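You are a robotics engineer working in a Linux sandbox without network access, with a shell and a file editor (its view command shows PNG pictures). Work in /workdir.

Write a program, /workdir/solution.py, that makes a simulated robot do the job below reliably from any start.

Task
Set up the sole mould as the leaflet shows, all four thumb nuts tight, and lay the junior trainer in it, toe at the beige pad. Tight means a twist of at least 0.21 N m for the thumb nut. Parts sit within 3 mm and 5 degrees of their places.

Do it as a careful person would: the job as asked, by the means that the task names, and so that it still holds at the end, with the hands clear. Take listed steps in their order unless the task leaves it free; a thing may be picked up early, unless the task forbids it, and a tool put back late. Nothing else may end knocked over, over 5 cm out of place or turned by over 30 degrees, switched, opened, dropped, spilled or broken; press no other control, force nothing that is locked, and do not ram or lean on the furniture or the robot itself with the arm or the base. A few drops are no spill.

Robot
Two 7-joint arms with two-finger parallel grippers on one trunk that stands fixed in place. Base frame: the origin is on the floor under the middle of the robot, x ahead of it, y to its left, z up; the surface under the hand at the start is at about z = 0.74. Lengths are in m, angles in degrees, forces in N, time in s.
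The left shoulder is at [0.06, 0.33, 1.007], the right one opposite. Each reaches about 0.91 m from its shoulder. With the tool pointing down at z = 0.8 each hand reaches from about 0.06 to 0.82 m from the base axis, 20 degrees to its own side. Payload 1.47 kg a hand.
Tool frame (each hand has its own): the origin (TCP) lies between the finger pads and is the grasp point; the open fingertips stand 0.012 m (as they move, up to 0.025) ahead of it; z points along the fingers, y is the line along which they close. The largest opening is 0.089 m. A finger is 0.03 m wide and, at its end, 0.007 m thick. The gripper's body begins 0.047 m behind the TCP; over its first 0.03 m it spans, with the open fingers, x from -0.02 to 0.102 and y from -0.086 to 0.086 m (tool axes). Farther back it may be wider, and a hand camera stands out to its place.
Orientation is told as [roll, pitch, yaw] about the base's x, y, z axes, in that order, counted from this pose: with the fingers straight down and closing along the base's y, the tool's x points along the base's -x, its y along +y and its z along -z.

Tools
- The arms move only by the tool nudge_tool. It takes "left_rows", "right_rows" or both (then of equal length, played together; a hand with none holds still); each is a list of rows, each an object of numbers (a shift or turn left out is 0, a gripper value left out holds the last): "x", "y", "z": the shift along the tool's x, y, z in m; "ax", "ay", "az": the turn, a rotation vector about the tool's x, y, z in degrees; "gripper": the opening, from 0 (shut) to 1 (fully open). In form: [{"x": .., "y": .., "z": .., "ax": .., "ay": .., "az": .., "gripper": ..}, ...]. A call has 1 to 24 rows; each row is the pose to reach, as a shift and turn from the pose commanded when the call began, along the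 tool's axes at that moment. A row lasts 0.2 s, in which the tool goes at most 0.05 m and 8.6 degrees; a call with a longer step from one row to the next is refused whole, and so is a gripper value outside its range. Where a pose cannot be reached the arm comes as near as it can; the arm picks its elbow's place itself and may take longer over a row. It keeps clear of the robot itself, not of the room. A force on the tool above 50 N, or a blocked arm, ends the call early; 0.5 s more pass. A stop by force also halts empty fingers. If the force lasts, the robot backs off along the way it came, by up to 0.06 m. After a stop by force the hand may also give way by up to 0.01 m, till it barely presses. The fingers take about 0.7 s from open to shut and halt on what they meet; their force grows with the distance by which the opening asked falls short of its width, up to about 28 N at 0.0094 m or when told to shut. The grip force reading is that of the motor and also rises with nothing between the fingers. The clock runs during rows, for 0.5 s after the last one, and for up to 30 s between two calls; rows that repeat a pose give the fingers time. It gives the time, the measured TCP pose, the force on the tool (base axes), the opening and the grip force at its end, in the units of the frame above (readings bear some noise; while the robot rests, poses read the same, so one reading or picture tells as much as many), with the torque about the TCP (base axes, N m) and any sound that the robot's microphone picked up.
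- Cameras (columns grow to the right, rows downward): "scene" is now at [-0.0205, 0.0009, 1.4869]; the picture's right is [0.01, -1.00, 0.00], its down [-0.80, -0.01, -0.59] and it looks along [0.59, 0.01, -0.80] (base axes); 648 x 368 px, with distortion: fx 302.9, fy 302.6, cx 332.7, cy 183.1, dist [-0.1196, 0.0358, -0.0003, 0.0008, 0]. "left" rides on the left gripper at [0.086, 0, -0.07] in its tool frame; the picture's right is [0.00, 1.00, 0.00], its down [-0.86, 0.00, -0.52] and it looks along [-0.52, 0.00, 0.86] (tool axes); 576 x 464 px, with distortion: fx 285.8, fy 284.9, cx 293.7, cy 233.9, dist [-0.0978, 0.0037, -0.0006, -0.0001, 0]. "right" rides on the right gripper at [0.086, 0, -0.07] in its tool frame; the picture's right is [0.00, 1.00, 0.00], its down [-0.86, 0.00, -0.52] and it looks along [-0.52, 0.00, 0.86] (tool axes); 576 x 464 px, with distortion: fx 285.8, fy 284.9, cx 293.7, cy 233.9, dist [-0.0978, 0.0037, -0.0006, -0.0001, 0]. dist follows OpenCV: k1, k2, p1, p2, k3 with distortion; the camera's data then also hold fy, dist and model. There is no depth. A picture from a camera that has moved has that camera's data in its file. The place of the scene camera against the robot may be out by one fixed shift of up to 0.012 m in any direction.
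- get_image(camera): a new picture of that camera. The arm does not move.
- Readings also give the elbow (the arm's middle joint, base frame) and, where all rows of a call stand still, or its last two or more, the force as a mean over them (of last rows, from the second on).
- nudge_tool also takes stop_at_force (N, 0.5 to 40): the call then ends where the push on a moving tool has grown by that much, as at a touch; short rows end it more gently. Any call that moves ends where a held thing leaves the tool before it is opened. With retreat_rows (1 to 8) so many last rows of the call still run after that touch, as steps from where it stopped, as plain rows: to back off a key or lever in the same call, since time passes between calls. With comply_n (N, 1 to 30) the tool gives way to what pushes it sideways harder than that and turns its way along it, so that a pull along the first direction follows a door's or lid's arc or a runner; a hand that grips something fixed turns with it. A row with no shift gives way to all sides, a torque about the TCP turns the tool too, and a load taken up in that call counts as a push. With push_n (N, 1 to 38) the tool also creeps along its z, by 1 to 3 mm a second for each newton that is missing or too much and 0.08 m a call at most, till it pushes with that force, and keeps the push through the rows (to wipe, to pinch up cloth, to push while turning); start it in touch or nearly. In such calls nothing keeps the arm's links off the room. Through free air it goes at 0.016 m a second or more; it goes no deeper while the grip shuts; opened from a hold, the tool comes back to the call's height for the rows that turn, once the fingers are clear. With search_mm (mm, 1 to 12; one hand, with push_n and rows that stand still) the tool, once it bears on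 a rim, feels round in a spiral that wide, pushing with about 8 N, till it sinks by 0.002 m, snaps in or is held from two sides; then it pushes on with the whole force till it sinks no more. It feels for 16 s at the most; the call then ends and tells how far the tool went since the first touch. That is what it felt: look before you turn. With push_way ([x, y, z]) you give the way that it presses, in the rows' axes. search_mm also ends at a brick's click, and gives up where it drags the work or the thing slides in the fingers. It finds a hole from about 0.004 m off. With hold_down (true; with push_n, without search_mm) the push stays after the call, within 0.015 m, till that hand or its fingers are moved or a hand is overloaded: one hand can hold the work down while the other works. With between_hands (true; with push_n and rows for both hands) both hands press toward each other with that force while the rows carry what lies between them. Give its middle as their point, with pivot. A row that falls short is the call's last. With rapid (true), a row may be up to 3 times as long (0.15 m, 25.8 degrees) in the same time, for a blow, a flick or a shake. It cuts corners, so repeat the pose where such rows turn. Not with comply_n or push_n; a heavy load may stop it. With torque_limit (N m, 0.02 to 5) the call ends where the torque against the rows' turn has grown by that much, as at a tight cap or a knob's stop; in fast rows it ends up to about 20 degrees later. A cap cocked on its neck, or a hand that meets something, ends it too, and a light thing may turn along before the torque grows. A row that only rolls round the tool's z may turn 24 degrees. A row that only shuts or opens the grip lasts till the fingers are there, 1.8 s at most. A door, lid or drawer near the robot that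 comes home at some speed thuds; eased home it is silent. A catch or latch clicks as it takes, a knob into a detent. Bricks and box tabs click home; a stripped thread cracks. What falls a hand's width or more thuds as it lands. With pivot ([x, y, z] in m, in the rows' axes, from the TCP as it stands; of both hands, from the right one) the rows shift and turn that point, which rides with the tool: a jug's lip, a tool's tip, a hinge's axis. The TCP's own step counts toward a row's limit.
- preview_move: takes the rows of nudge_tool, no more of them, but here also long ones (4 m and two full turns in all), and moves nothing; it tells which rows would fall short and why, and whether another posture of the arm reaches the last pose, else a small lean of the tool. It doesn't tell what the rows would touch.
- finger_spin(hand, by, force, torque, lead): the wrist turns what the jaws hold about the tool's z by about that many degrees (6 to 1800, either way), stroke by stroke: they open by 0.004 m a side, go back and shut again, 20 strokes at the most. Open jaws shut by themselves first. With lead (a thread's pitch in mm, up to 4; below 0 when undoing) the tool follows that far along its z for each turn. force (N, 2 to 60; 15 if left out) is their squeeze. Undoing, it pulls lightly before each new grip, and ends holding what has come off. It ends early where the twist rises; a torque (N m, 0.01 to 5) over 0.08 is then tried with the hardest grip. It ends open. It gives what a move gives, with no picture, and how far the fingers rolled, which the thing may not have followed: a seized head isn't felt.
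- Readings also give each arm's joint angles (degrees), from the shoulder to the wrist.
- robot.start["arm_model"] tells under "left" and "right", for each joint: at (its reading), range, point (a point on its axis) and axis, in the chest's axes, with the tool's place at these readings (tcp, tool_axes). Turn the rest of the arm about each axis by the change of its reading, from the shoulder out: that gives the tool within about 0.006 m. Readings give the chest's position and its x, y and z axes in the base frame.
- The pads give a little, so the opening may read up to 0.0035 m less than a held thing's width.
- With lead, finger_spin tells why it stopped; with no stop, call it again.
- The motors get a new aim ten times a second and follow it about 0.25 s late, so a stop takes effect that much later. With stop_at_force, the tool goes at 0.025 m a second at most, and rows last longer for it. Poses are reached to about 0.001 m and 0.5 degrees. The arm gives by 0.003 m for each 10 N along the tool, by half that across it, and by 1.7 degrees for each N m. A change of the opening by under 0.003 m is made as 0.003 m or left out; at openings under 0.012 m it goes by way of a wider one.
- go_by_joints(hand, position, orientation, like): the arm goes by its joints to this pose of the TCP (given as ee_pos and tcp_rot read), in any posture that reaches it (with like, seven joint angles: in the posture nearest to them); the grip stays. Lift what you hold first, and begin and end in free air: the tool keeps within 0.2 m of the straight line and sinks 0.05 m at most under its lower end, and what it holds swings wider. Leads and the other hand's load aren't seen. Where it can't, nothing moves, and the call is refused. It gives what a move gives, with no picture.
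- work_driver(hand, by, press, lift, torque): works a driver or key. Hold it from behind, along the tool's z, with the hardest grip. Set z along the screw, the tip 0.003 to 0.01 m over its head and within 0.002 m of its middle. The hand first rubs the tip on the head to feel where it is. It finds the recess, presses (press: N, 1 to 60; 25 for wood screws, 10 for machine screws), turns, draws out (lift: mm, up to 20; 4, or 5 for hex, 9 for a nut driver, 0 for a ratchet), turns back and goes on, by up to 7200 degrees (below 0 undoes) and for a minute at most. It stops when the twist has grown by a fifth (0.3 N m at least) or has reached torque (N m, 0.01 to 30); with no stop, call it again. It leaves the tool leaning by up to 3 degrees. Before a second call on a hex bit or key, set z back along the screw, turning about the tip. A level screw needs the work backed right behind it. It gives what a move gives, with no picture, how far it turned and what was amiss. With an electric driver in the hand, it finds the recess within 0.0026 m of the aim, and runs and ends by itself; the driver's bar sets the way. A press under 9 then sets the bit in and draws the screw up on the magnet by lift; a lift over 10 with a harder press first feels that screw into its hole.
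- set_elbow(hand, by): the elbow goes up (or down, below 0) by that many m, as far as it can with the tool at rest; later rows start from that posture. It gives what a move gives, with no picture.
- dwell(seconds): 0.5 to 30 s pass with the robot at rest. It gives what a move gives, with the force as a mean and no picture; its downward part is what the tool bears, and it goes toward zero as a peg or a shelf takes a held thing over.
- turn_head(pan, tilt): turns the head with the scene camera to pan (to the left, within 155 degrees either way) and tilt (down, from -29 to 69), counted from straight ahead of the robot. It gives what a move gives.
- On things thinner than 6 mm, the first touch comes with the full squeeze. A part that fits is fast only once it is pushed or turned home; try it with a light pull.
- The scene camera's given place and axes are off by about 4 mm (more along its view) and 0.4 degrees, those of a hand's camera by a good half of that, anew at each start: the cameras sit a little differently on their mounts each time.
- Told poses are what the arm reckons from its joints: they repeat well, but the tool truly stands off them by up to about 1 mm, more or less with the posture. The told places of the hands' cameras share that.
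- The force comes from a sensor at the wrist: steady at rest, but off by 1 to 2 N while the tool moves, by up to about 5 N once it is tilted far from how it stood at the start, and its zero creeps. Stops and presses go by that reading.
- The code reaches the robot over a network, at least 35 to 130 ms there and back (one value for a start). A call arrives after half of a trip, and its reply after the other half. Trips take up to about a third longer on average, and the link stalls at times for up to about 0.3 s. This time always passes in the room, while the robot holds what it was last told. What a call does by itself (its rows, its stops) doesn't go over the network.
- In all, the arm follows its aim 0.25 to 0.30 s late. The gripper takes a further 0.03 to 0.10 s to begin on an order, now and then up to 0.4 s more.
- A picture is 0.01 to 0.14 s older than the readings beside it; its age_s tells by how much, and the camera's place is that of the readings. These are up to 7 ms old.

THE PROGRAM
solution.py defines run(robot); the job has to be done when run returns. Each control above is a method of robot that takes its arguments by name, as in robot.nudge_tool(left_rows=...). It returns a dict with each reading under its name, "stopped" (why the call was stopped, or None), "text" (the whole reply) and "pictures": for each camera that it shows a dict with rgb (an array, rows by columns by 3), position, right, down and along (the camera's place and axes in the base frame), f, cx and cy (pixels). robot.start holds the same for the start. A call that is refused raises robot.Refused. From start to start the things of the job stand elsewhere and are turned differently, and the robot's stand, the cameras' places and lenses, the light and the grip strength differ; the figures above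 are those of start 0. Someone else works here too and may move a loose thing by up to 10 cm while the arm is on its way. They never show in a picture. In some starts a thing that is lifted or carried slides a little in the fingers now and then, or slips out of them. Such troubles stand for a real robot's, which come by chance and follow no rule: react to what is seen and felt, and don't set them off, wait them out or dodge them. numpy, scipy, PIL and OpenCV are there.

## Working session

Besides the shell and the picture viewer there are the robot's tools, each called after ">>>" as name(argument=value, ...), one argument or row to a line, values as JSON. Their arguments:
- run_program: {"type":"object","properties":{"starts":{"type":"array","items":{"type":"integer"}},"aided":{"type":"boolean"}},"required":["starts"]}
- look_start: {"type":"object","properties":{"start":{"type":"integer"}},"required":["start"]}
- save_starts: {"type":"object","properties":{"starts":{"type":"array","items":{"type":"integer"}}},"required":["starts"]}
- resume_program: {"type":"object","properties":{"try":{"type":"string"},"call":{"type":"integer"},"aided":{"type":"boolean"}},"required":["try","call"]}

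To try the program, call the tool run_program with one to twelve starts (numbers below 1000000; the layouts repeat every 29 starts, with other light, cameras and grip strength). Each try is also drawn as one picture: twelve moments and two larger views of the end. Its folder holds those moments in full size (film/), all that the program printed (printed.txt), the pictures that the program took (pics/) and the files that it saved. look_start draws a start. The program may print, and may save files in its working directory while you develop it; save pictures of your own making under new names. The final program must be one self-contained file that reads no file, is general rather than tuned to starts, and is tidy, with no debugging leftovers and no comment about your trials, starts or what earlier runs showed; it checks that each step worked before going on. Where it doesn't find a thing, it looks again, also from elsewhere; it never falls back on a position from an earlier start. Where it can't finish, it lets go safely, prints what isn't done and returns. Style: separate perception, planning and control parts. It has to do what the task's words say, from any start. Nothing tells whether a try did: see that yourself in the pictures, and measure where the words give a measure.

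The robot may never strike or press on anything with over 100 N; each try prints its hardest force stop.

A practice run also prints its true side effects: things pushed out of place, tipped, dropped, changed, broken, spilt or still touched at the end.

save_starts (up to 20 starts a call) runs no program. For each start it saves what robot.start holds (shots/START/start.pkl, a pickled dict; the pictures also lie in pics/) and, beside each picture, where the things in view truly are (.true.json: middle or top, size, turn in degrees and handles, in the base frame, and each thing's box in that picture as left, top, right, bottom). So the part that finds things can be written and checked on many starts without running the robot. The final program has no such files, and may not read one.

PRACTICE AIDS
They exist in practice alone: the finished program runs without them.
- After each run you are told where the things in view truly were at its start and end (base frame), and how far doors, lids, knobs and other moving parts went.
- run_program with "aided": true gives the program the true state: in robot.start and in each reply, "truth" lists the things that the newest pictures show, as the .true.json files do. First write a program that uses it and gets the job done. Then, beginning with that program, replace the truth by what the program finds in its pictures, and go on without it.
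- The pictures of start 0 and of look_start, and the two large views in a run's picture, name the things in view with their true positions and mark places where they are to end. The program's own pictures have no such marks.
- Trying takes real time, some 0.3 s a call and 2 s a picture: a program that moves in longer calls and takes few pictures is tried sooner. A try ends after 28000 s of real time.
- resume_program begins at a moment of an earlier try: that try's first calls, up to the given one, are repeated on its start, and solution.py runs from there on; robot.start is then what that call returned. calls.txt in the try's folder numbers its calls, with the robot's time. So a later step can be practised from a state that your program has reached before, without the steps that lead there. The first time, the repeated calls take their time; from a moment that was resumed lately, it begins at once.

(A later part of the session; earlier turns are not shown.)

View /workdir/tmp/m0.png

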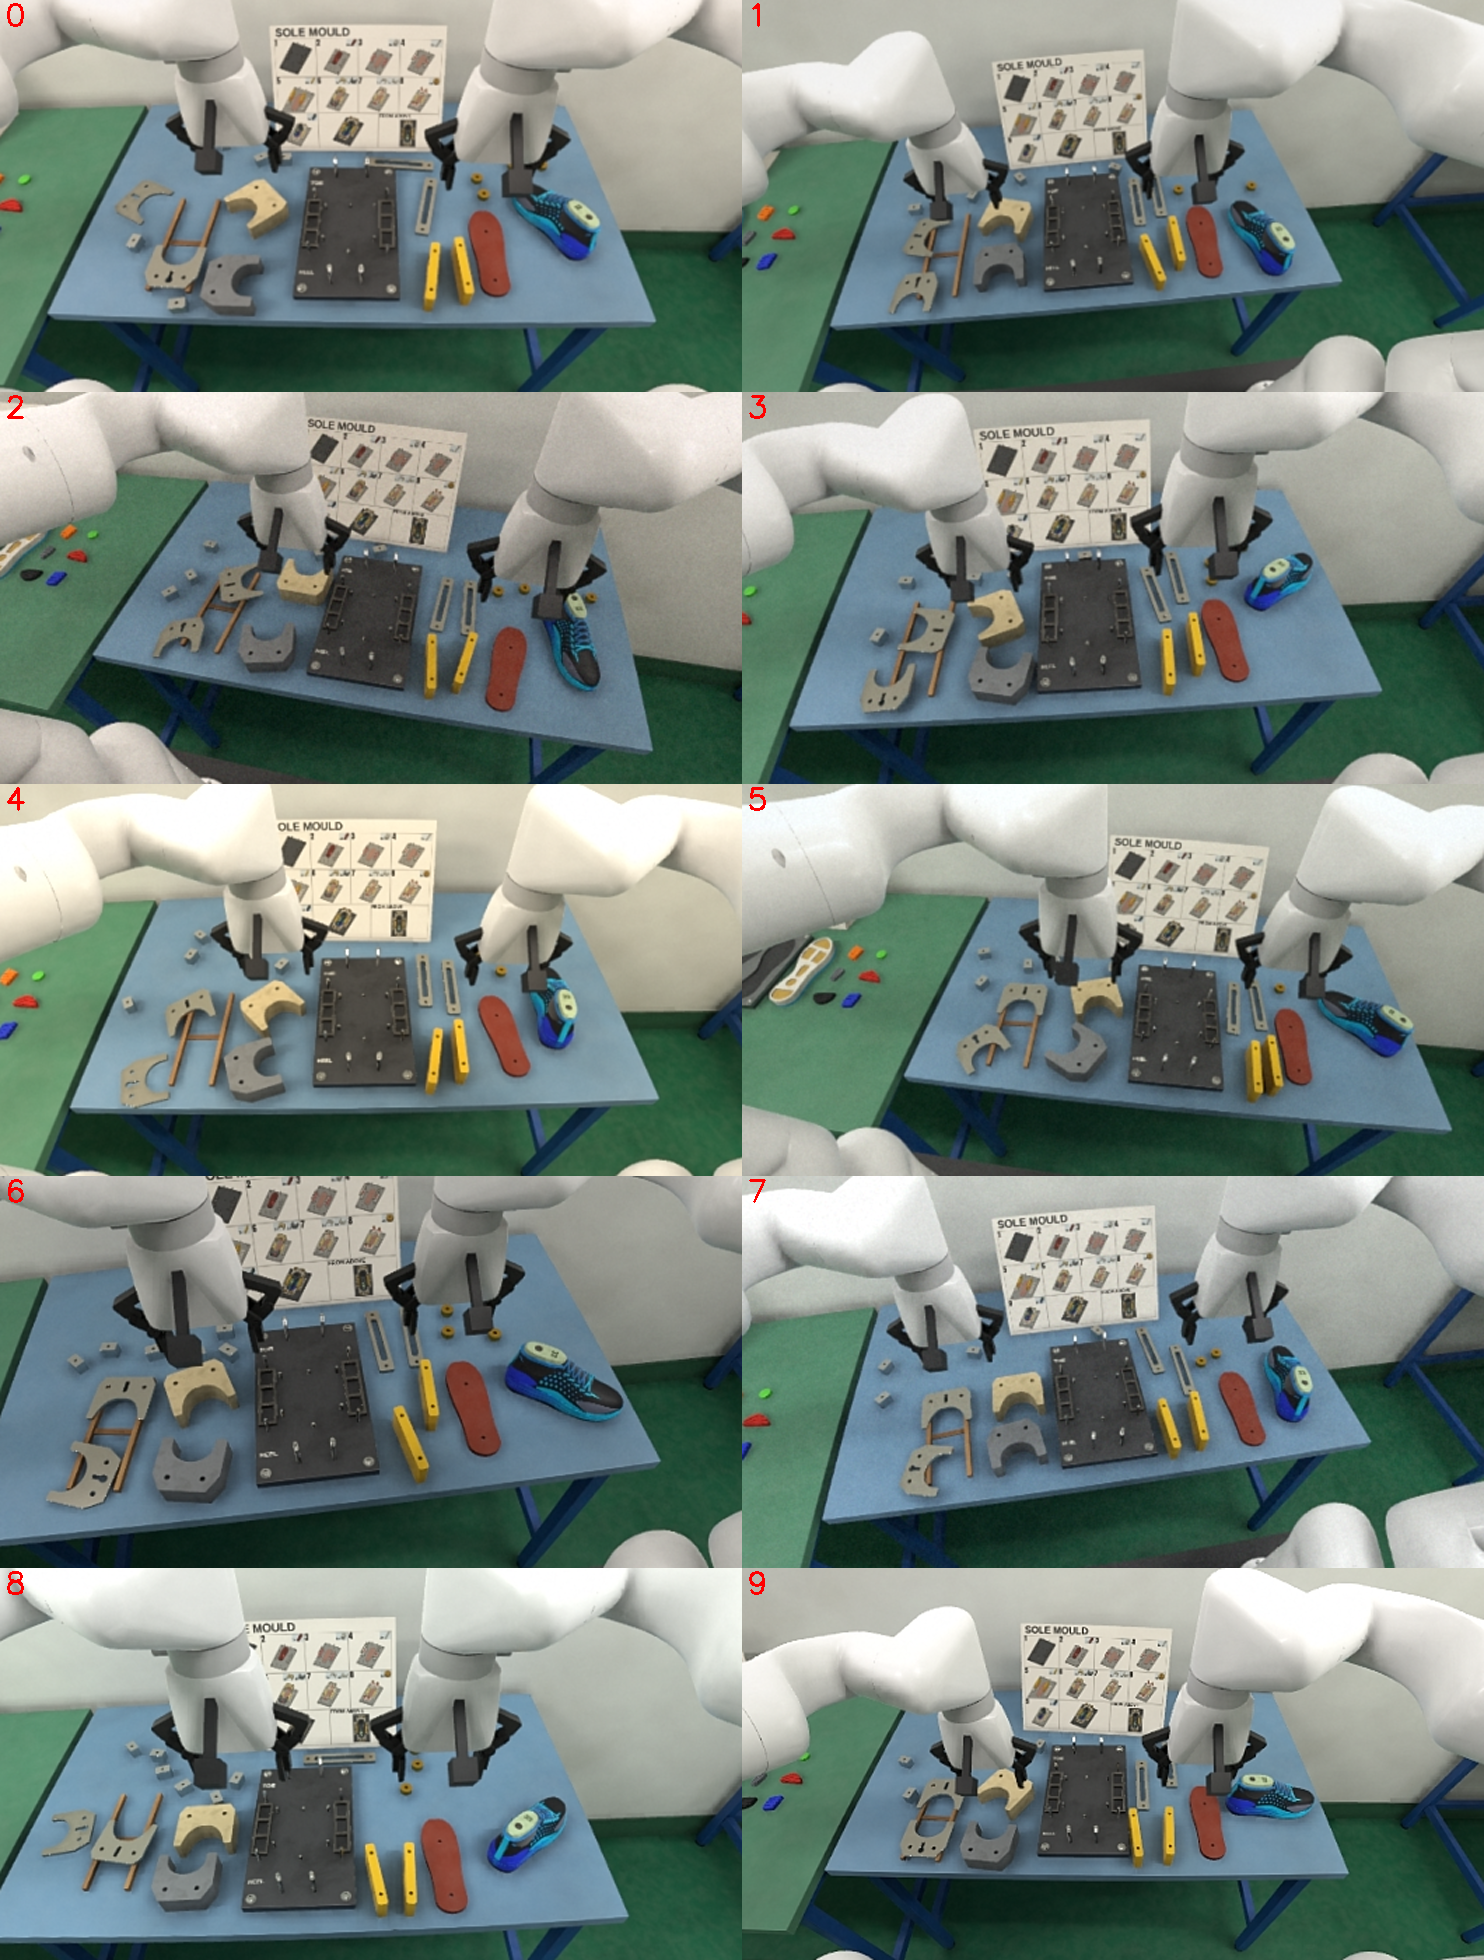

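View /workdir/tmp/m10.png

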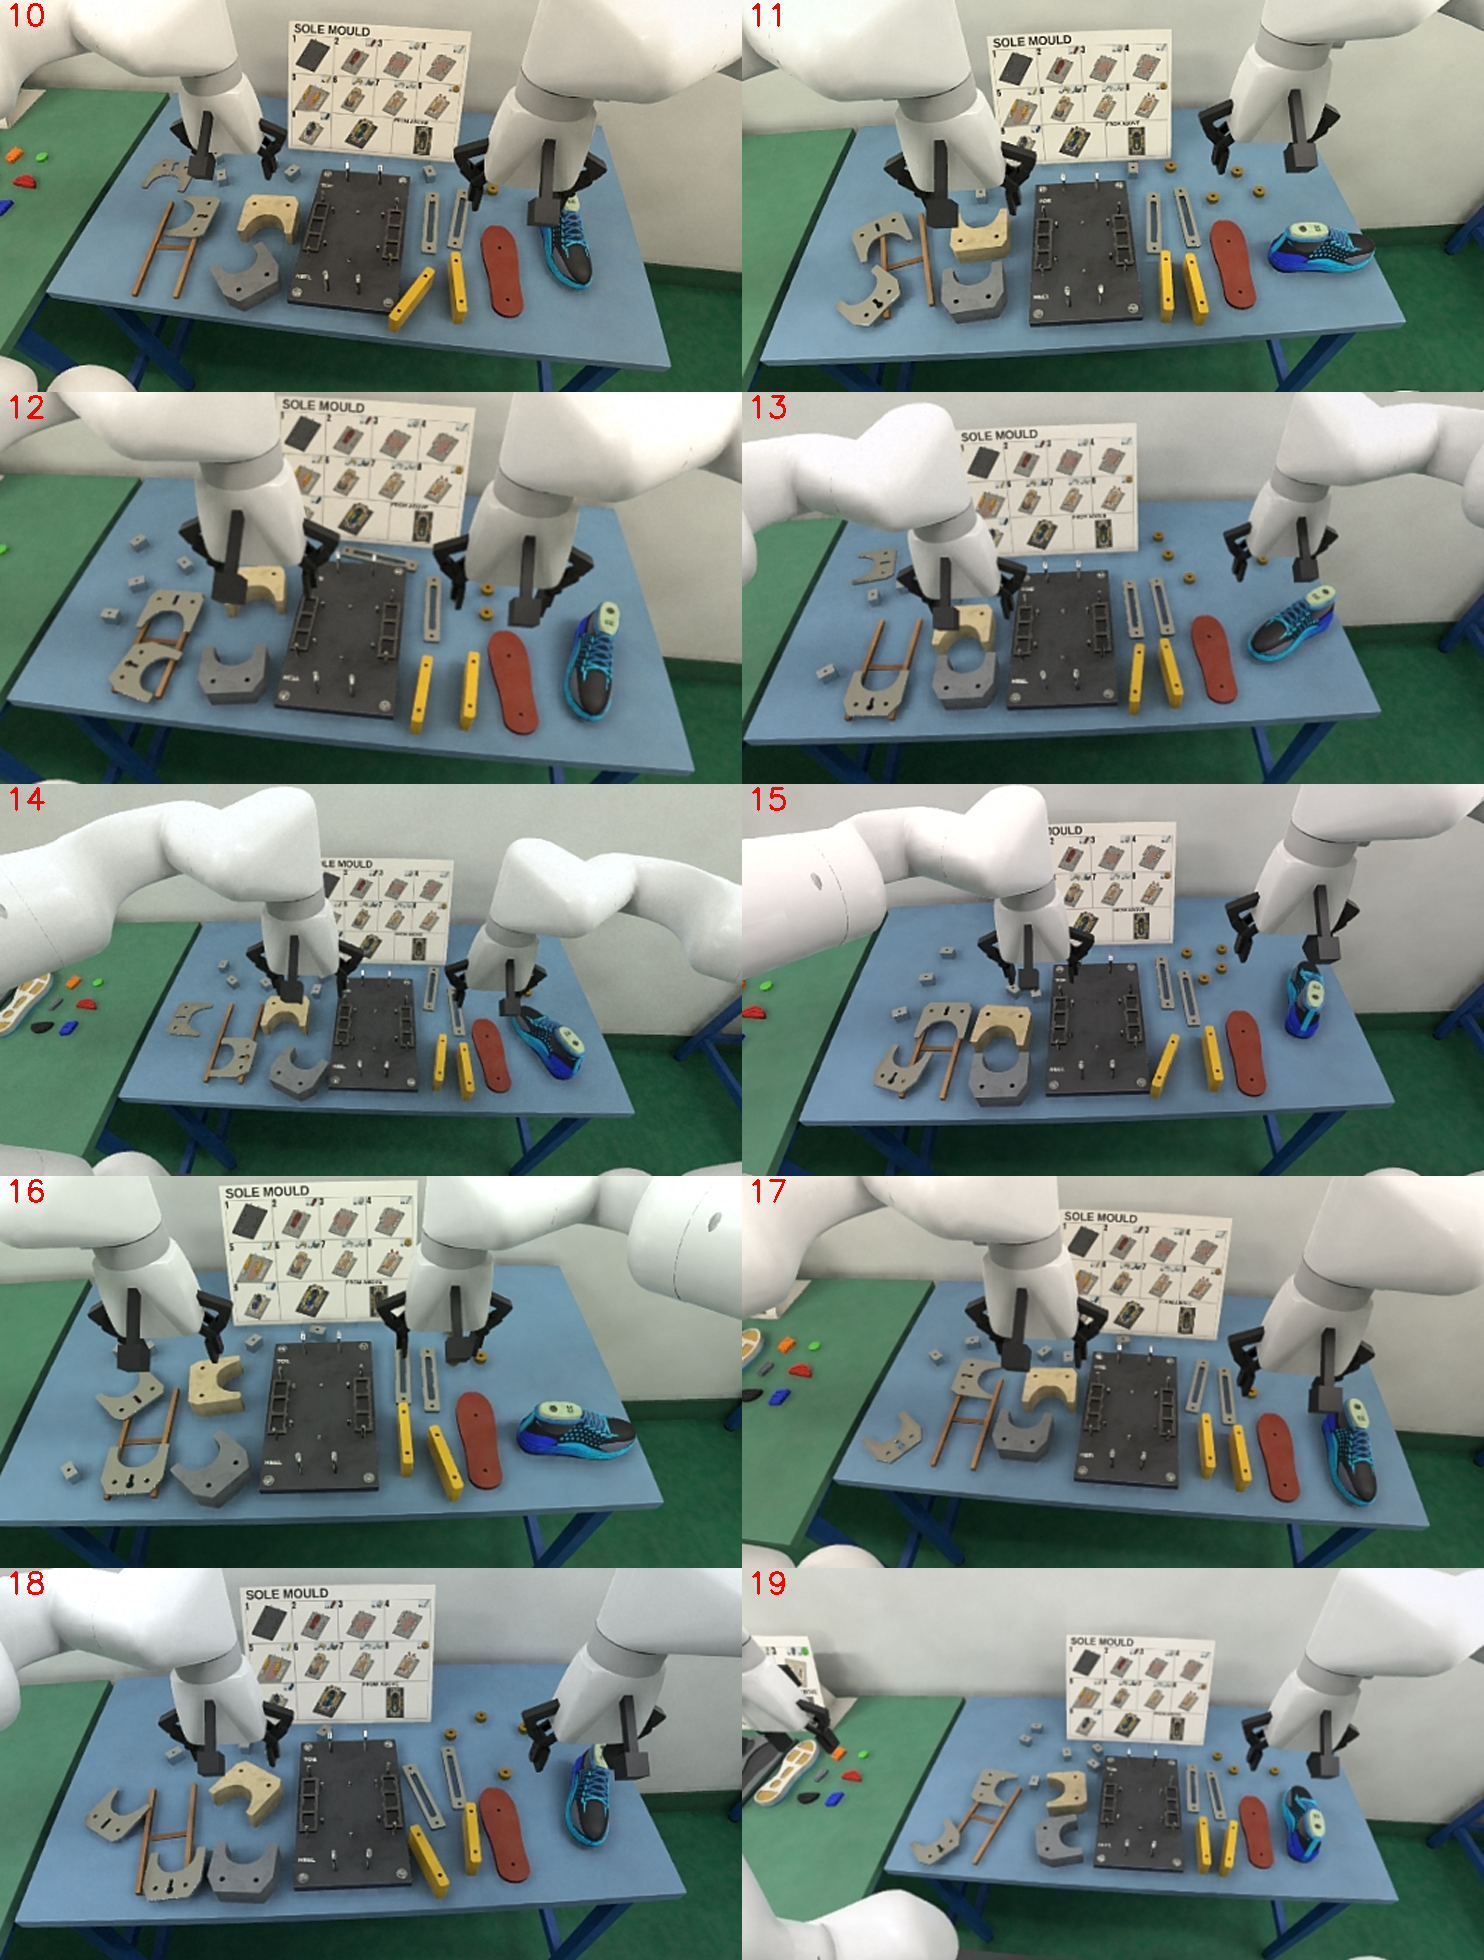

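```bash
cd /workdir; cat > dev/truth.py <<'E'
import json, pickle, numpy as np
def truth(s):
    out=[]
    for c in ('scene','left','right'):
        for t in json.load(open(f'/workdir/shots/{s}/pics/000_{c}.true.json'))['things']:
            if not any(o['name']==t['name'] and o.get('centre')==t.get('centre') for o in out): out.append(t)
    return out
def start(s): return pickle.load(open(f'/workdir/shots/{s}/start.pkl','rb'))
E
python3 - <<'E'
import sys; sys.path.insert(0,'dev')
from truth import *
from collections import defaultdict
D=defaultdict(list)
for s in range(29):
    for t in truth(s): D[t['name']].append((s,t))
for n,l in D.items():
    c=np.array([t['centre'] for s,t in l])
    print(n,len(l),c.min(0),c.max(0),set(tuple(t['size']) for s,t in l), set(k for s,t in l for k in t))
for n in ('heel clamp plate','toe clamp plate'):
    print(n)
    for s,t in D[n]: print(s,t['centre'],t['yaw'],t['tilt'],t['foot_top_z'])
for n in D:
    if 'clamp' in n or 'block' in n: continue
    print(n,[int(t['yaw']) for s,t in D[n]], set(t['tilt'] for s,t in D[n]))
for s in range(29):
    d=start(s); print(s,d['left_ee_pos'],d['left_tcp_rot'],d['right_ee_pos'],d['right_tcp_rot'],d['head pan, tilt'],d['chest position'],round(d['pictures']['left']['f']),round(d['pictures']['scene']['f']))
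E
```

```text
brown sole pad 29 [ 0.466 -0.426  0.745] [ 0.545 -0.172  0.745] {(0.073, 0.219, 0.01)} {'tilt', 'box', 'foot_top_z', 'yaw', 'size', 'centre', 'name'}
wall block 174 [ 0.351 -0.251  0.752] [0.895 0.671 0.752] {(0.022, 0.034, 0.024)} {'tilt', 'box', 'foot_top_z', 'yaw', 'size', 'centre', 'name'}
slotted cover 58 [ 0.58  -0.316  0.744] [0.856 0.068 0.744] {(0.03, 0.172, 0.009)} {'tilt', 'box', 'foot_top_z', 'yaw', 'size', 'centre', 'name'}
yellow side pad 58 [ 0.402 -0.315  0.765] [ 0.559 -0.021  0.765] {(0.018, 0.132, 0.05)} {'tilt', 'box', 'foot_top_z', 'yaw', 'size', 'centre', 'name'}
grey heel pad 29 [0.397 0.105 0.761] [0.483 0.326 0.761] {(0.116, 0.102, 0.042)} {'tilt', 'box', 'foot_top_z', 'yaw', 'size', 'centre', 'name'}
beige toe pad 29 [0.533 0.099 0.761] [0.671 0.319 0.761] {(0.116, 0.102, 0.042)} {'tilt', 'box', 'foot_top_z', 'yaw', 'size', 'centre', 'name'}
heel clamp plate 29 [0.393 0.24  0.743] [0.686 0.628 0.755] {(0.116, 0.102, 0.006)} {'tilt', 'box', 'foot_top_z', 'yaw', 'size', 'centre', 'name'}
toe clamp plate 29 [0.536 0.219 0.743] [0.856 0.583 0.757] {(0.116, 0.102, 0.006)} {'tilt', 'box', 'foot_top_z', 'yaw', 'size', 'centre', 'name'}
junior trainer 29 [ 0.465 -0.561  0.791] [ 0.634 -0.329  0.791] {(0.082, 0.228, 0.101)} {'tilt', 'box', 'foot_top_z', 'yaw', 'size', 'centre', 'name'}
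heel clamp plate
0 [0.441, 0.424, 0.755] -92.0 0 [0.752, 0.758]
1 [0.395, 0.423, 0.754] 83.0 10 [0.74, 0.768]
2 [0.41, 0.527, 0.754] 103.0 10 [0.738, 0.769]
3 [0.4, 0.428, 0.755] -92.0 12 [0.74, 0.769]
4 [0.393, 0.477, 0.743] -163.0 0 [0.74, 0.746]
5 [0.424, 0.365, 0.751] 134.0 8 [0.738, 0.765]
6 [0.432, 0.417, 0.75] -18.0 6 [0.738, 0.761]
7 [0.411, 0.307, 0.755] 163.0 11 [0.738, 0.772]
8 [0.578, 0.628, 0.743] 10.0 0 [0.74, 0.746]
9 [0.464, 0.439, 0.755] -93.0 0 [0.752, 0.758]
10 [0.686, 0.589, 0.743] 88.0 0 [0.74, 0.746]
11 [0.451, 0.434, 0.752] -38.0 7 [0.74, 0.764]
12 [0.418, 0.473, 0.755] 166.0 0 [0.752, 0.758]
13 [0.467, 0.427, 0.755] -91.0 0 [0.752, 0.758]
14 [0.45, 0.356, 0.753] -2.0 5 [0.744, 0.761]
15 [0.444, 0.431, 0.752] -110.0 9 [0.739, 0.766]
16 [0.424, 0.4, 0.755] -88.0 0 [0.752, 0.758]
17 [0.441, 0.528, 0.743] -37.0 0 [0.74, 0.746]
18 [0.413, 0.338, 0.752] -90.0 9 [0.739, 0.765]
19 [0.409, 0.461, 0.752] -44.0 7 [0.74, 0.764]
20 [0.491, 0.367, 0.755] -74.0 0 [0.752, 0.758]
21 [0.423, 0.343, 0.752] -64.0 7 [0.74, 0.764]
22 [0.408, 0.457, 0.75] -176.0 7 [0.738, 0.762]
23 [0.429, 0.513, 0.75] 166.0 6 [0.739, 0.76]
24 [0.512, 0.516, 0.75] -24.0 6 [0.74, 0.76]
25 [0.476, 0.587, 0.743] 56.0 0 [0.74, 0.746]
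26 [0.425, 0.37, 0.755] -69.0 0 [0.752, 0.758]
27 [0.438, 0.24, 0.755] 4.0 0 [0.752, 0.758]
28 [0.411, 0.391, 0.752] 78.0 9 [0.739, 0.765]
toe clamp plate
0 [0.637, 0.567, 0.743] -27.0 0 [0.74, 0.746]
1 [0.56, 0.43, 0.753] -17.0 10 [0.739, 0.767]
2 [0.593, 0.448, 0.755] 27.0 0 [0.752, 0.758]
3 [0.544, 0.367, 0.755] 170.0 0 [0.752, 0.758]
4 [0.57, 0.416, 0.755] -65.0 11 [0.738, 0.773]
5 [0.577, 0.3, 0.755] -87.0 0 [0.752, 0.758]
6 [0.595, 0.372, 0.755] -98.0 0 [0.752, 0.758]
7 [0.576, 0.274, 0.755] -84.0 0 [0.752, 0.758]
8 [0.536, 0.486, 0.755] 80.0 0 [0.752, 0.758]
9 [0.604, 0.433, 0.755] -93.0 0 [0.752, 0.758]
10 [0.556, 0.474, 0.752] 176.0 9 [0.74, 0.765]
11 [0.607, 0.449, 0.755] -60.0 1 [0.75, 0.759]
12 [0.563, 0.47, 0.755] -90.0 0 [0.752, 0.758]
13 [0.856, 0.54, 0.743] -170.0 0 [0.74, 0.746]
14 [0.577, 0.524, 0.743] -3.0 0 [0.74, 0.746]
15 [0.569, 0.358, 0.755] -93.0 0 [0.752, 0.758]
16 [0.605, 0.454, 0.755] 136.0 0 [0.752, 0.758]
17 [0.625, 0.383, 0.751] 0.0 9 [0.74, 0.762]
18 [0.559, 0.491, 0.749] 57.0 5 [0.739, 0.759]
19 [0.597, 0.36, 0.752] -4.0 9 [0.74, 0.765]
20 [0.611, 0.413, 0.755] -76.0 0 [0.752, 0.758]
21 [0.826, 0.219, 0.743] -23.0 0 [0.74, 0.746]
22 [0.658, 0.519, 0.743] -55.0 0 [0.74, 0.746]
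23 [0.601, 0.424, 0.755] -88.0 0 [0.752, 0.758]
24 [0.703, 0.583, 0.743] 148.0 0 [0.74, 0.746]
25 [0.687, 0.474, 0.755] -90.0 0 [0.752, 0.758]
26 [0.612, 0.338, 0.757] -177.0 16 [0.74, 0.773]
27 [0.779, 0.23, 0.743] -71.0 0 [0.74, 0.746]
28 [0.579, 0.406, 0.755] 45.0 10 [0.738, 0.772]
brown sole pad [-90, -93, -100, -87, -83, -91, -90, -92, -88, -90, -85, -93, -84, -90, -87, -95, -92, -89, -90, -91, -90, -79, -90, -97, -89, -90, -88, -91, -84] {0}
slotted cover [175, -102, -91, 89, -96, -91, -81, 91, -92, -92, -96, -89, -87, -93, -85, -91, 0, 156, -91, -91, -91, -97, -97, -89, -90, -12, -89, -88, 80, -90, -91, -90, -93, -93, -102, -90, -76, -90, -93, -87, 93, -93, -91, -86, 112, 127, -103, -2, 101, -88, 175, -96, -96, -91, -3, -113, -89, -95] {0}
yellow side pad [-99, -87, -79, -91, -85, -102, -95, -93, -102, -93, -93, -90, -81, -95, -88, -96, -82, -94, 94, -94, -119, -84, -96, -89, -95, 85, -100, -85, -99, -90, 66, -92, -90, -77, -89, -87, 108, -96, -91, -104, 70, -75, -80, -83, -95, -93, -96, -88, -96, -75, -94, -85, -92, -91, 103, -84, -86, -90] {0}
grey heel pad [179, 93, -77, -102, -161, -29, -100, 100, -89, -96, -48, -83, -81, -89, -116, -90, -43, -92, -94, -165, 154, -11, 15, 9, -161, -46, -14, -1, -92] {0}
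beige toe pad [-138, -107, 87, -159, -47, -72, -71, -88, -87, -122, -87, 94, -78, -89, -89, -96, 9, -86, -125, -170, 92, -96, -80, -74, 169, -88, -75, -92, -83] {0}
junior trainer [-59, -77, 103, -147, -98, -45, 146, -103, -143, 178, 98, 179, 76, 27, -67, -112, 175, 90, 70, -100, 162, -107, -135, -111, -58, 174, 119, -40, -11] {0}
0 [0.4187, 0.197, 1.0719] [0.1, 0.1, 0.0] [0.367, -0.1362, 1.0937] [0.0, 0.0, 0.0] [0.6, 53.5] [0.0, -0.0, 1.007] 286 303
1 [0.4158, 0.2031, 1.0264] [0.0, 0.1, 0.1] [0.3619, -0.1488, 1.081] [0.0, 0.0, 0.0] [-5.3, 54.7] [0.0001, 0.0, 1.007] 286 255
2 [0.4172, 0.2009, 1.0426] [0.0, 0.0, 0.0] [0.3685, -0.1307, 1.0839] [0.0, 0.0, 0.1] [10.6, 54.5] [0.0002, 0.0002, 1.0071] 286 287
3 [0.4334, 0.1622, 1.0151] [0.0, 0.0, 0.0] [0.3666, -0.1394, 1.1074] [-0.1, 0.0, -0.1] [-3.9, 54.1] [0.0, 0.0001, 1.007] 286 298
4 [0.4399, 0.1445, 1.0323] [0.0, 0.0, 0.0] [0.4144, -0.2076, 1.0306] [0.0, -0.1, -0.2] [-0.8, 53.7] [-0.0, -0.0001, 1.0069] 286 297
5 [0.3796, 0.0965, 1.0782] [0.0, 0.0, 0.0] [0.4122, -0.2101, 1.0581] [0.0, 0.0, -0.1] [6.6, 53.3] [0.0, -0.0001, 1.0069] 286 270
6 [0.377, 0.1047, 1.0927] [0.0, 0.0, 0.0] [0.4253, -0.1838, 1.0487] [0.0, -0.1, -0.1] [-7.8, 54.8] [0.0, 0.0, 1.007] 286 356
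7 [0.4388, 0.1448, 1.0471] [-0.1, 0.0, -0.1] [0.3846, -0.2565, 1.09] [0.0, 0.0, 0.1] [-9.1, 54.7] [0.0, -0.0001, 1.0071] 286 280
8 [0.3687, 0.1328, 1.1188] [0.0, 0.0, 0.0] [0.3769, -0.1066, 1.1022] [0.0, 0.0, 0.0] [-2.4, 50.4] [-0.0, -0.0, 1.007] 286 324
9 [0.4173, 0.1999, 1.0202] [-0.1, 0.0, 0.1] [0.3696, -0.1295, 1.0799] [0.0, 0.0, 0.0] [0.1, 52.3] [-0.0, 0.0002, 1.0071] 286 271
10 [0.444, 0.2644, 1.0318] [0.0, 0.0, -0.1] [0.3704, -0.1272, 1.0877] [0.0, 0.0, 0.0] [7.3, 52.9] [0.0, -0.0, 1.0069] 286 317
11 [0.3677, 0.1346, 1.0872] [0.0, 0.0, 0.0] [0.4037, -0.226, 1.1049] [0.0, 0.0, 0.0] [-3.7, 52.0] [-0.0003, -0.0, 1.0069] 286 320
12 [0.3563, 0.1625, 1.0899] [0.0, 0.0, 0.0] [0.3766, -0.107, 1.0682] [0.0, 0.0, 0.0] [6.6, 52.6] [0.0, 0.0, 1.007] 286 348
13 [0.4324, 0.1649, 1.021] [0.0, 0.0, -0.1] [0.4952, -0.2825, 1.0162] [0.0, 0.0, -0.1] [-3.0, 50.6] [-0.0, -0.0, 1.007] 286 325
14 [0.3754, 0.1113, 1.0883] [0.0, -0.1, 0.0] [0.4212, -0.1918, 1.0182] [0.0, 0.0, 0.0] [1.9, 52.2] [0.0, 0.0, 1.0072] 286 261
15 [0.4533, 0.0922, 1.0157] [0.0, 0.0, 0.0] [0.3938, -0.243, 1.1129] [0.2, 0.0, -0.1] [-2.3, 52.9] [-0.0001, 0.0002, 1.007] 286 298
16 [0.4099, 0.2149, 1.0651] [0.0, 0.0, 0.0] [0.4455, -0.1245, 1.0279] [0.1, 0.0, 0.0] [-2.3, 53.3] [-0.0002, -0.0, 1.007] 286 340
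17 [0.3687, 0.1321, 1.1071] [0.0, 0.0, 0.0] [0.3477, -0.1802, 1.0993] [0.0, 0.0, 0.0] [5.1, 53.1] [0.0, -0.0002, 1.007] 286 297
18 [0.4344, 0.1592, 1.0316] [0.0, 0.0, -0.1] [0.3706, -0.277, 1.0754] [0.1, 0.0, 0.0] [-2.8, 53.1] [-0.0001, -0.0, 1.007] 286 336
19 [0.3872, 0.5607, 1.1005] [-0.1, 0.0, 0.0] [0.3919, -0.2462, 1.0998] [0.0, -0.1, 0.0] [3.9, 53.1] [-0.0002, 0.0002, 1.0071] 286 255
20 [0.3749, 0.1124, 1.0891] [0.0, 0.0, 0.0] [0.4686, -0.2836, 1.0336] [0.0, 0.0, 0.0] [-4.5, 51.5] [-0.0, 0.0001, 1.0068] 286 262
21 [0.3757, 0.1096, 1.092] [0.0, 0.0, 0.0] [0.4358, -0.2505, 1.1201] [0.0, 0.0, 0.0] [-5.4, 51.4] [-0.0001, -0.0, 1.0069] 286 328
22 [0.3798, 0.2641, 1.0915] [0.0, 0.0, 0.1] [0.3696, -0.1293, 1.0904] [0.0, 0.0, 0.0] [4.9, 52.3] [0.0, 0.0001, 1.0072] 286 278
23 [0.4034, 0.2269, 1.1009] [0.0, 0.0, 0.0] [0.4324, -0.1643, 1.0356] [0.0, 0.0, 0.0] [0.9, 52.8] [0.0, -0.0002, 1.0071] 286 315
24 [0.3635, 0.146, 1.1062] [0.0, 0.0, 0.0] [0.3714, -0.1237, 1.0743] [-0.1, 0.0, 0.0] [0.2, 52.9] [0.0001, -0.0001, 1.0068] 286 274
25 [0.4807, 0.2695, 1.0104] [0.2, 0.0, 0.0] [0.4292, -0.1731, 1.0736] [0.0, 0.0, 0.0] [3.7, 52.1] [-0.0, 0.0, 1.0069] 286 262
26 [0.3674, 0.1368, 1.0972] [0.0, 0.0, 0.1] [0.4151, -0.2047, 1.0738] [0.0, 0.0, -0.1] [-6.9, 52.8] [0.0001, -0.0001, 1.007] 286 305
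27 [0.5458, 0.0812, 1.0481] [0.0, -0.1, 0.0] [0.4604, -0.3444, 1.0678] [0.0, 0.0, 0.0] [-10.5, 52.3] [0.0001, -0.0, 1.007] 286 326
28 [0.4441, 0.1317, 1.0277] [0.0, -0.1, -0.1] [0.4176, -0.2013, 1.0916] [0.0, -0.1, -0.2] [-4.3, 54.1] [-0.0001, -0.0, 1.007] 286 353
```

```bash
cd /workdir; cat > dev/lib0.py <<'E'
import numpy as np, cv2, pickle, time
from scipy.spatial.transform import Rotation as Rot
R0=np.diag([-1.,1.,-1.])
def rpy2R(rpy): return Rot.from_euler('xyz',rpy,degrees=True).as_matrix()@R0
class Cam:
    def __init__(s,p):
        s.rgb=p.get('rgb'); s.pos=np.array(p['position'],float)
        R=np.array([p['right'],p['down'],p['along']],float).T
        u,_,vt=np.linalg.svd(R); s.R=u@vt
        s.K=np.array([[p['f'],0,p['cx']],[0,p['fy'],p['cy']],[0,0,1.]]); s.d=np.array(p['dist'],float)
    def proj(s,P):
        P=np.asarray(P,float); q=(P-s.pos)@s.R; x=q[...,0]/q[...,2]; y=q[...,1]/q[...,2]
        k1,k2,p1,p2,k3=s.d; r2=x*x+y*y; g=1+r2*(k1+r2*(k2+r2*k3))
        return np.stack([s.K[0,0]*(x*g+2*p1*x*y+p2*(r2+2*x*x))+s.K[0,2], s.K[1,1]*(y*g+p1*(r2+2*y*y)+2*p2*x*y)+s.K[1,2]],-1)
    def ray(s,uv):
        uv=np.asarray(uv,float); n=cv2.undistortPointsIter(uv.reshape(-1,1,2),s.K,s.d,None,None,(3,30,1e-10)).reshape(-1,2)
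        return (np.c_[n,np.ones(len(n))]@s.R.T).reshape(uv.shape[:-1]+(3,))
    def hit(s,uv,z):
        r=s.ray(uv); return s.pos+r*((z-s.pos[2])/r[...,2])[...,None]
    def ortho(s,x0,x1,y0,y1,z,res):
        X,Y=np.meshgrid(np.arange(x1,x0,-res),np.arange(y1,y0,-res),indexing='ij')
        uv=s.proj(np.stack([X,Y,np.full_like(X,z)],-1)).astype(np.float32)
        return cv2.remap(s.rgb,uv[...,0],uv[...,1],cv2.INTER_CUBIC)
class Bot:
    def __init__(s,robot):
        s.r=robot; s.last=robot.start; s.log=[]
        s.cmd={h:(np.array(robot.start[h+'_ee_pos']),rpy2R(robot.start[h+'_tcp_rot'])) for h in('left','right')}
    def pose(s,h): return np.array(s.last[h+'_ee_pos']),rpy2R(s.last[h+'_tcp_rot'])
    def move(s,h,p,rpy,grip=None,step=0.04,astep=7.5,**kw):
        R1=rpy2R(rpy); p=np.array(p,float)
        for it in range(6):
            p0,Ra=s.pose(h)
            d=Ra.T@(p-p0); w=Rot.from_matrix(Ra.T@R1).as_rotvec(degrees=True)
            n=max(1,int(np.ceil(max(np.linalg.norm(d)/step,np.linalg.norm(w)/astep))))
            rows=[]
            for k in range(1,min(n,24)+1):
                f=k/n; r=dict(zip(('x','y','z','ax','ay','az'),map(float,np.r_[d*f,w*f])))
                if grip is not None: r['gripper']=grip
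                rows.append(r)
            t=time.time()
            s.last=s.r.nudge_tool(**{h+'_rows':rows},**kw)
            print('move',h,np.round(p,4),rpy,'->',s.last[h+'_ee_pos'],s.last[h+'_tcp_rot'],s.last['stopped'],s.last[h+'_joint angles'],s.last[h+'_force'],'t',s.last['time'],'real %.1f'%(time.time()-t),list(s.last.get('pictures',{})))
            if n<=24 or s.last['stopped']: break
        return s.last
    def pic(s,h,name):
        r=s.r.get_image(camera=h); p=r['pictures'][h]
        s.log.append((name,h,p,{k:v for k,v in s.last.items() if k!='pictures'}))
        pickle.dump(s.log,open('views.pkl','wb'))
        return Cam(p)
E
python3 - <<'E'
import sys; sys.path.insert(0,'dev')
from truth import *; from lib0 import *
d=start(0); c=Cam(d['pictures']['scene'])
f=lambda u,v:(130+u/3.5,15+v/3.5)
print(c.hit([f(470,358),f(890,358)],0.74))
print(c.hit([f(525,722),f(790,722),f(565,402),f(782,402)],0.755))
print(c.hit([f(0,785),f(1390,795),f(160,245),f(1200,245)],0.74))
E
cat dev/lib0.py > solution.py; cat >> solution.py <<'E'
def run(robot):
    b=Bot(robot)
    b.move('left',[0.4,0.45,1.07],[0,0,20])
    r=robot.get_image(camera='right'); print(r['text'], list(r))
    for k,(y,z) in enumerate([(0.12,0.98),(0.0,0.98),(0.0,0.88),(0.12,0.88)]):
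        b.move('right',[0.74,y,z],[0,-35,0]); b.pic('right','leaf%d'%k)
    print(b.last['text'])
    b.move('right',[0.65,0.06,1.0],[0,0,0]); b.pic('right','base0')
    for k,(x,y,z,p) in enumerate([(0.56,0.06,1.0,31),(0.66,0.06,0.89,31),(0.56,0.06,0.89,31),(0.44,0.06,0.89,31),(0.42,0.06,0.87,0),(0.55,0.06,0.87,0),(0.66,0.06,0.87,0)]):
        b.move('right',[x,y,z],[0,p,0]); b.pic('right','base%d'%(k+1))
E
```

```text
[[ 0.83366873  0.26399658  0.74      ]
 [ 0.83729588 -0.18039481  0.74      ]]
[[ 0.38826194  0.15102421  0.755     ]
 [ 0.39093032 -0.05808366  0.755     ]
 [ 0.75053799  0.15292098  0.755     ]
 [ 0.75234819 -0.06272421  0.755     ]]
[[ 0.32763269  0.57976755  0.74      ]
 [ 0.33209121 -0.53988652  0.74      ]
 [ 1.04806932  0.6850835   0.74      ]
 [ 1.0562327  -0.58092112  0.74      ]]
```

```bash
cd /workdir; python3 - <<'E'
import sys; sys.path.insert(0,'dev')
from truth import *; from lib0 import *
d=start(0); c=Cam(d['pictures']['scene'])
f=lambda u,v:(130+u/3.5,15+v/3.5)
for uv,y in ((f(465,45),0.264),(f(908,45),-0.18)):
    r=c.ray(uv); print(c.pos+r*(y-c.pos[1])/r[1])
E
cat dev/lib0.py > solution.py; cat >> solution.py <<'E'
def run(robot):
    b=Bot(robot)
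    b.move('left',[0.4,0.45,1.07],[0,0,20])
    r=robot.get_image(camera='right'); print(r['text'], list(r))
    b.move('right',[0.6,-0.1,1.05],[0,-50,0]); b.pic('right','leaf')
    k=0
    for z,x,ys in ((1.0,0.83,(-0.11,0.0,0.1,0.2)),(0.92,0.805,(0.2,0.1,0.0,-0.11)),(0.85,0.775,(-0.11,0.04,0.18))):
      for y in ys:
        b.move('right',[x,y,z+0.02],[0,-50,0]); b.pic('right','leaf%d'%k); k+=1
    print(b.last['text'])
    b.move('right',[0.65,0.06,1.0],[0,0,0]); b.pic('right','base0')
    for k,(x,y,z,p) in enumerate([(0.56,0.05,1.0,31),(0.66,0.05,0.89,31),(0.56,0.05,0.89,31),(0.44,0.05,0.89,31),(0.42,0.05,0.87,0),(0.55,0.05,0.87,0),(0.66,0.05,0.87,0)]):
        b.move('right',[x,y,z],[0,p,0]); b.pic('right','base%d'%(k+1))
E
```

```text
[1.05040622 0.264      0.97585287]
[ 0.99397664 -0.18        1.00353211]
```

```bash
cd /workdir; cat dev/lib0.py > solution.py; cat >> solution.py <<'E'
def run(robot):
    b=Bot(robot)
    k=0
    for h,ys,home in (('left',(0.2,0.09),[0.4,0.45,1.07]),('right',(-0.12,-0.01),None)):
        b.move(h,[0.7,ys[0],1.07],[0,-50,0]); b.pic(h,'leaf'+h)
        for s_,dd in ((0.23,0.18),(0.14,0.16),(0.06,0.16)):
            for y in ys:
                b.move(h,[0.835+0.6*s_-0.8*dd+0.109,y,0.74+0.8*s_+0.6*dd+0.021],[0,-50,0]); b.pic(h,'leaf%d'%k); k+=1
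        b.move(h,[0.65,ys[0],1.0],[0,0,0])
        if home: b.move(h,home,[0,0,20])
    print(b.last['text'])
    b.move('right',[0.65,0.06,1.0],[0,0,0]); b.pic('right','base0')
    for k,(x,y,z,p) in enumerate([(0.5,0.05,1.0,31),(0.62,0.05,0.89,31),(0.52,0.05,0.89,31),(0.42,0.05,0.89,31),(0.42,0.05,0.87,0),(0.55,0.05,0.87,0),(0.68,0.05,0.87,0)]):
        b.move('right',[x,y,z],[0,p,0]); b.pic('right','base%d'%(k+1))
E
```

```text
(no output)
```

>>> run_program(
  starts=[0],
  aided=true,
)

```text
start 0: the program ran to its end; ended at 47 s after 47 calls; force stops 0; side effects: none; picture: runs/004_start0/film.png
truly, at the start (base frame, m): brown sole pad middle [0.495, -0.24, 0.745], turned -90.0 degrees; wall block middle [0.766, 0.233, 0.752], turned 3.0 degrees; wall block middle [0.767, 0.29, 0.752], turned -146.0 degrees; wall block middle [0.889, 0.321, 0.752], turned -23.0 degrees; wall block middle [0.502, 0.534, 0.752], turned -100.0 degrees; wall block middle [0.351, 0.391, 0.752], turned -170.0 degrees; wall block middle [0.833, 0.401, 0.752], turned -77.0 degrees; slotted cover middle [0.759, -0.054, 0.744], turned 175.0 degrees; slotted cover middle [0.623, -0.115, 0.744], turned -102.0 degrees; yellow side pad middle [0.419, -0.109, 0.765], turned -99.0 degrees; yellow side pad middle [0.433, -0.17, 0.765], turned -87.0 degrees; grey heel pad middle [0.397, 0.288, 0.761], turned 179.0 degrees; beige toe pad middle [0.599, 0.27, 0.761], turned -138.0 degrees; heel clamp plate middle [0.441, 0.424, 0.755], turned -92.0 degrees; toe clamp plate middle [0.637, 0.567, 0.743], turned -27.0 degrees; junior trainer middle [0.575, -0.391, 0.791], turned -59.0 degrees
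truly, at the end (base frame, m): brown sole pad middle [0.495, -0.24, 0.745], turned -90.0 degrees; wall block middle [0.766, 0.233, 0.752], turned 3.0 degrees; wall block middle [0.767, 0.29, 0.752], turned -146.0 degrees; wall block middle [0.889, 0.321, 0.752], turned -23.0 degrees; wall block middle [0.502, 0.534, 0.752], turned -100.0 degrees; wall block middle [0.351, 0.391, 0.752], turned -170.0 degrees; wall block middle [0.833, 0.401, 0.752], turned -77.0 degrees; slotted cover middle [0.759, -0.054, 0.744], turned 175.0 degrees; slotted cover middle [0.623, -0.115, 0.744], turned -102.0 degrees; yellow side pad middle [0.419, -0.109, 0.765], turned -99.0 degrees; yellow side pad middle [0.433, -0.17, 0.765], turned -87.0 degrees; grey heel pad middle [0.397, 0.288, 0.761], turned 179.0 degrees; beige toe pad middle [0.599, 0.27, 0.761], turned -138.0 degrees; heel clamp plate middle [0.441, 0.424, 0.755], turned -92.0 degrees; toe clamp plate middle [0.637, 0.567, 0.743], turned -27.0 degrees; junior trainer middle [0.575, -0.391, 0.791], turned -59.0 degrees
ht [ 0.852 -0.01   0.905] [0, -50, 0] -> [0.8524, -0.0107, 0.9028] [0.1, -49.8, -0.2] None [37.2, 65.6, -27.0, 52.2, -4.9, 21.2, -140.7] [-0.3, 0.3, -0.5] t 30.1 real 0.8 []
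move right [ 0.65 -0.12  1.  ] [0, 0, 0] -> [0.6495, -0.1201, 1.0] [-0.1, -0.3, 0.2] None [28.4, 32.1, -13.3, 68.3, 6.9, 80.1, -164.3] [0.0, -0.5, 0.0] t 32.4 real 1.2 []
time: 32.4
left_ee_pos: [0.401, 0.4502, 1.0713]
left_tcp_rot: [0.0, 0.2, 19.6]
left_force: [-0.5, -0.2, -0.1]
left_ft_torque: [0.04, -0.08, 0.01]
left_gripper_width: 0.0887
left_finger_force: 0.0
left_joint angles: [-1.1, -23.5, -14.6, 121.9, -5.9, 81.1, -174.1]
left_elbow: [-0.0108, 0.342, 1.2959]
right_ee_pos: [0.6495, -0.1201, 1.0]
right_tcp_rot: [-0.1, -0.3, 0.2]
right_force: [0.0, -0.5, 0.0]
right_ft_torque: [0.06, 0.0, 0.0]
right_gripper_width: 0.0887
right_finger_force: 0.1
right_joint angles: [28.4, 32.1, -13.3, 68.3, 6.9, 80.1, -164.3]
right_elbow: [0.241, -0.246, 1.228]
right joints allow a turn about the tool's z of: [360.0, -10.0]
chest position: [0.0, -0.0001, 1.007]
chest axes: [[1.0, -0.0001, 0.0], [0.0001, 1.0, 0.0001], [0.0, -0.0001, 1.0]]
head pan, tilt: [0.6, 53.5]
move right [0.65 0.06 1.  ] [0, 0, 0] -> [0.6494, 0.0061, 0.9984] [-0.2, 0.0, 0.2] None [31.5, 60.5, -10.5, 19.0, 9.0, 100.8, -152.1] [0.0, -0.3, 0.0] t 34.0 real 1.5 []
move right [0.5  0.05 1.  ] [0, 31, 0] -> [0.6382, 0.0085, 0.9988] [-0.2, 2.0, 0.2] None [32.1, 55.7, -7.8, 27.3, 7.3, 99.0, -151.7] [0.0, -0.4, 0.0] t 35.0 real 0.7 []
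move right [0.62 0.05 0.89] [0, 31, 0] -> [0.6372, 0.0091, 0.9955] [-0.1, 2.6, 0.2] None [31.3, 59.3, -6.9, 21.2, 7.2, 102.0, -151.2] [-0.3, -0.1, 0.2] t 35.9 real 0.6 []
move right [0.52 0.05 0.89] [0, 31, 0] -> [0.5197, 0.0505, 0.8904] [0.0, 31.0, 0.0] None [29.6, 60.8, 8.2, 37.4, 10.6, 107.6, -143.9] [-0.1, -0.7, 0.4] t 38.5 real 1.3 []
move right [0.42 0.05 0.89] [0, 31, 0] -> [0.4203, 0.0507, 0.8902] [-0.1, 31.0, 0.1] None [30.2, 34.9, 10.7, 82.4, 13.4, 87.6, -143.2] [-0.1, -0.6, 0.3] t 40.6 real 1.0 []
move right [0.42 0.05 0.87] [0, 0, 0] -> [0.4196, 0.0496, 0.8696] [0.3, 0.3, -0.4] None [38.7, 16.5, 8.3, 113.0, -2.5, 50.7, -131.4] [-0.2, -0.1, 0.1] t 42.5 real 1.0 []
move right [0.55 0.05 0.87] [0, 0, 0] -> [0.5495, 0.0506, 0.8714] [0.1, -0.2, 0.2] None [34.8, 34.0, 4.0, 85.8, -2.6, 60.0, -140.8] [0.1, -0.2, 0.0] t 44.8 real 1.3 []
move right [0.68 0.05 0.87] [0, 0, 0] -> [0.6655, 0.049, 0.8684] [-0.2, 0.1, -0.1] None [31.6, 69.3, 2.0, 24.7, -2.0, 86.3, -147.4] [0.1, -0.2, -0.2] t 46.6 real 1.5 []
```

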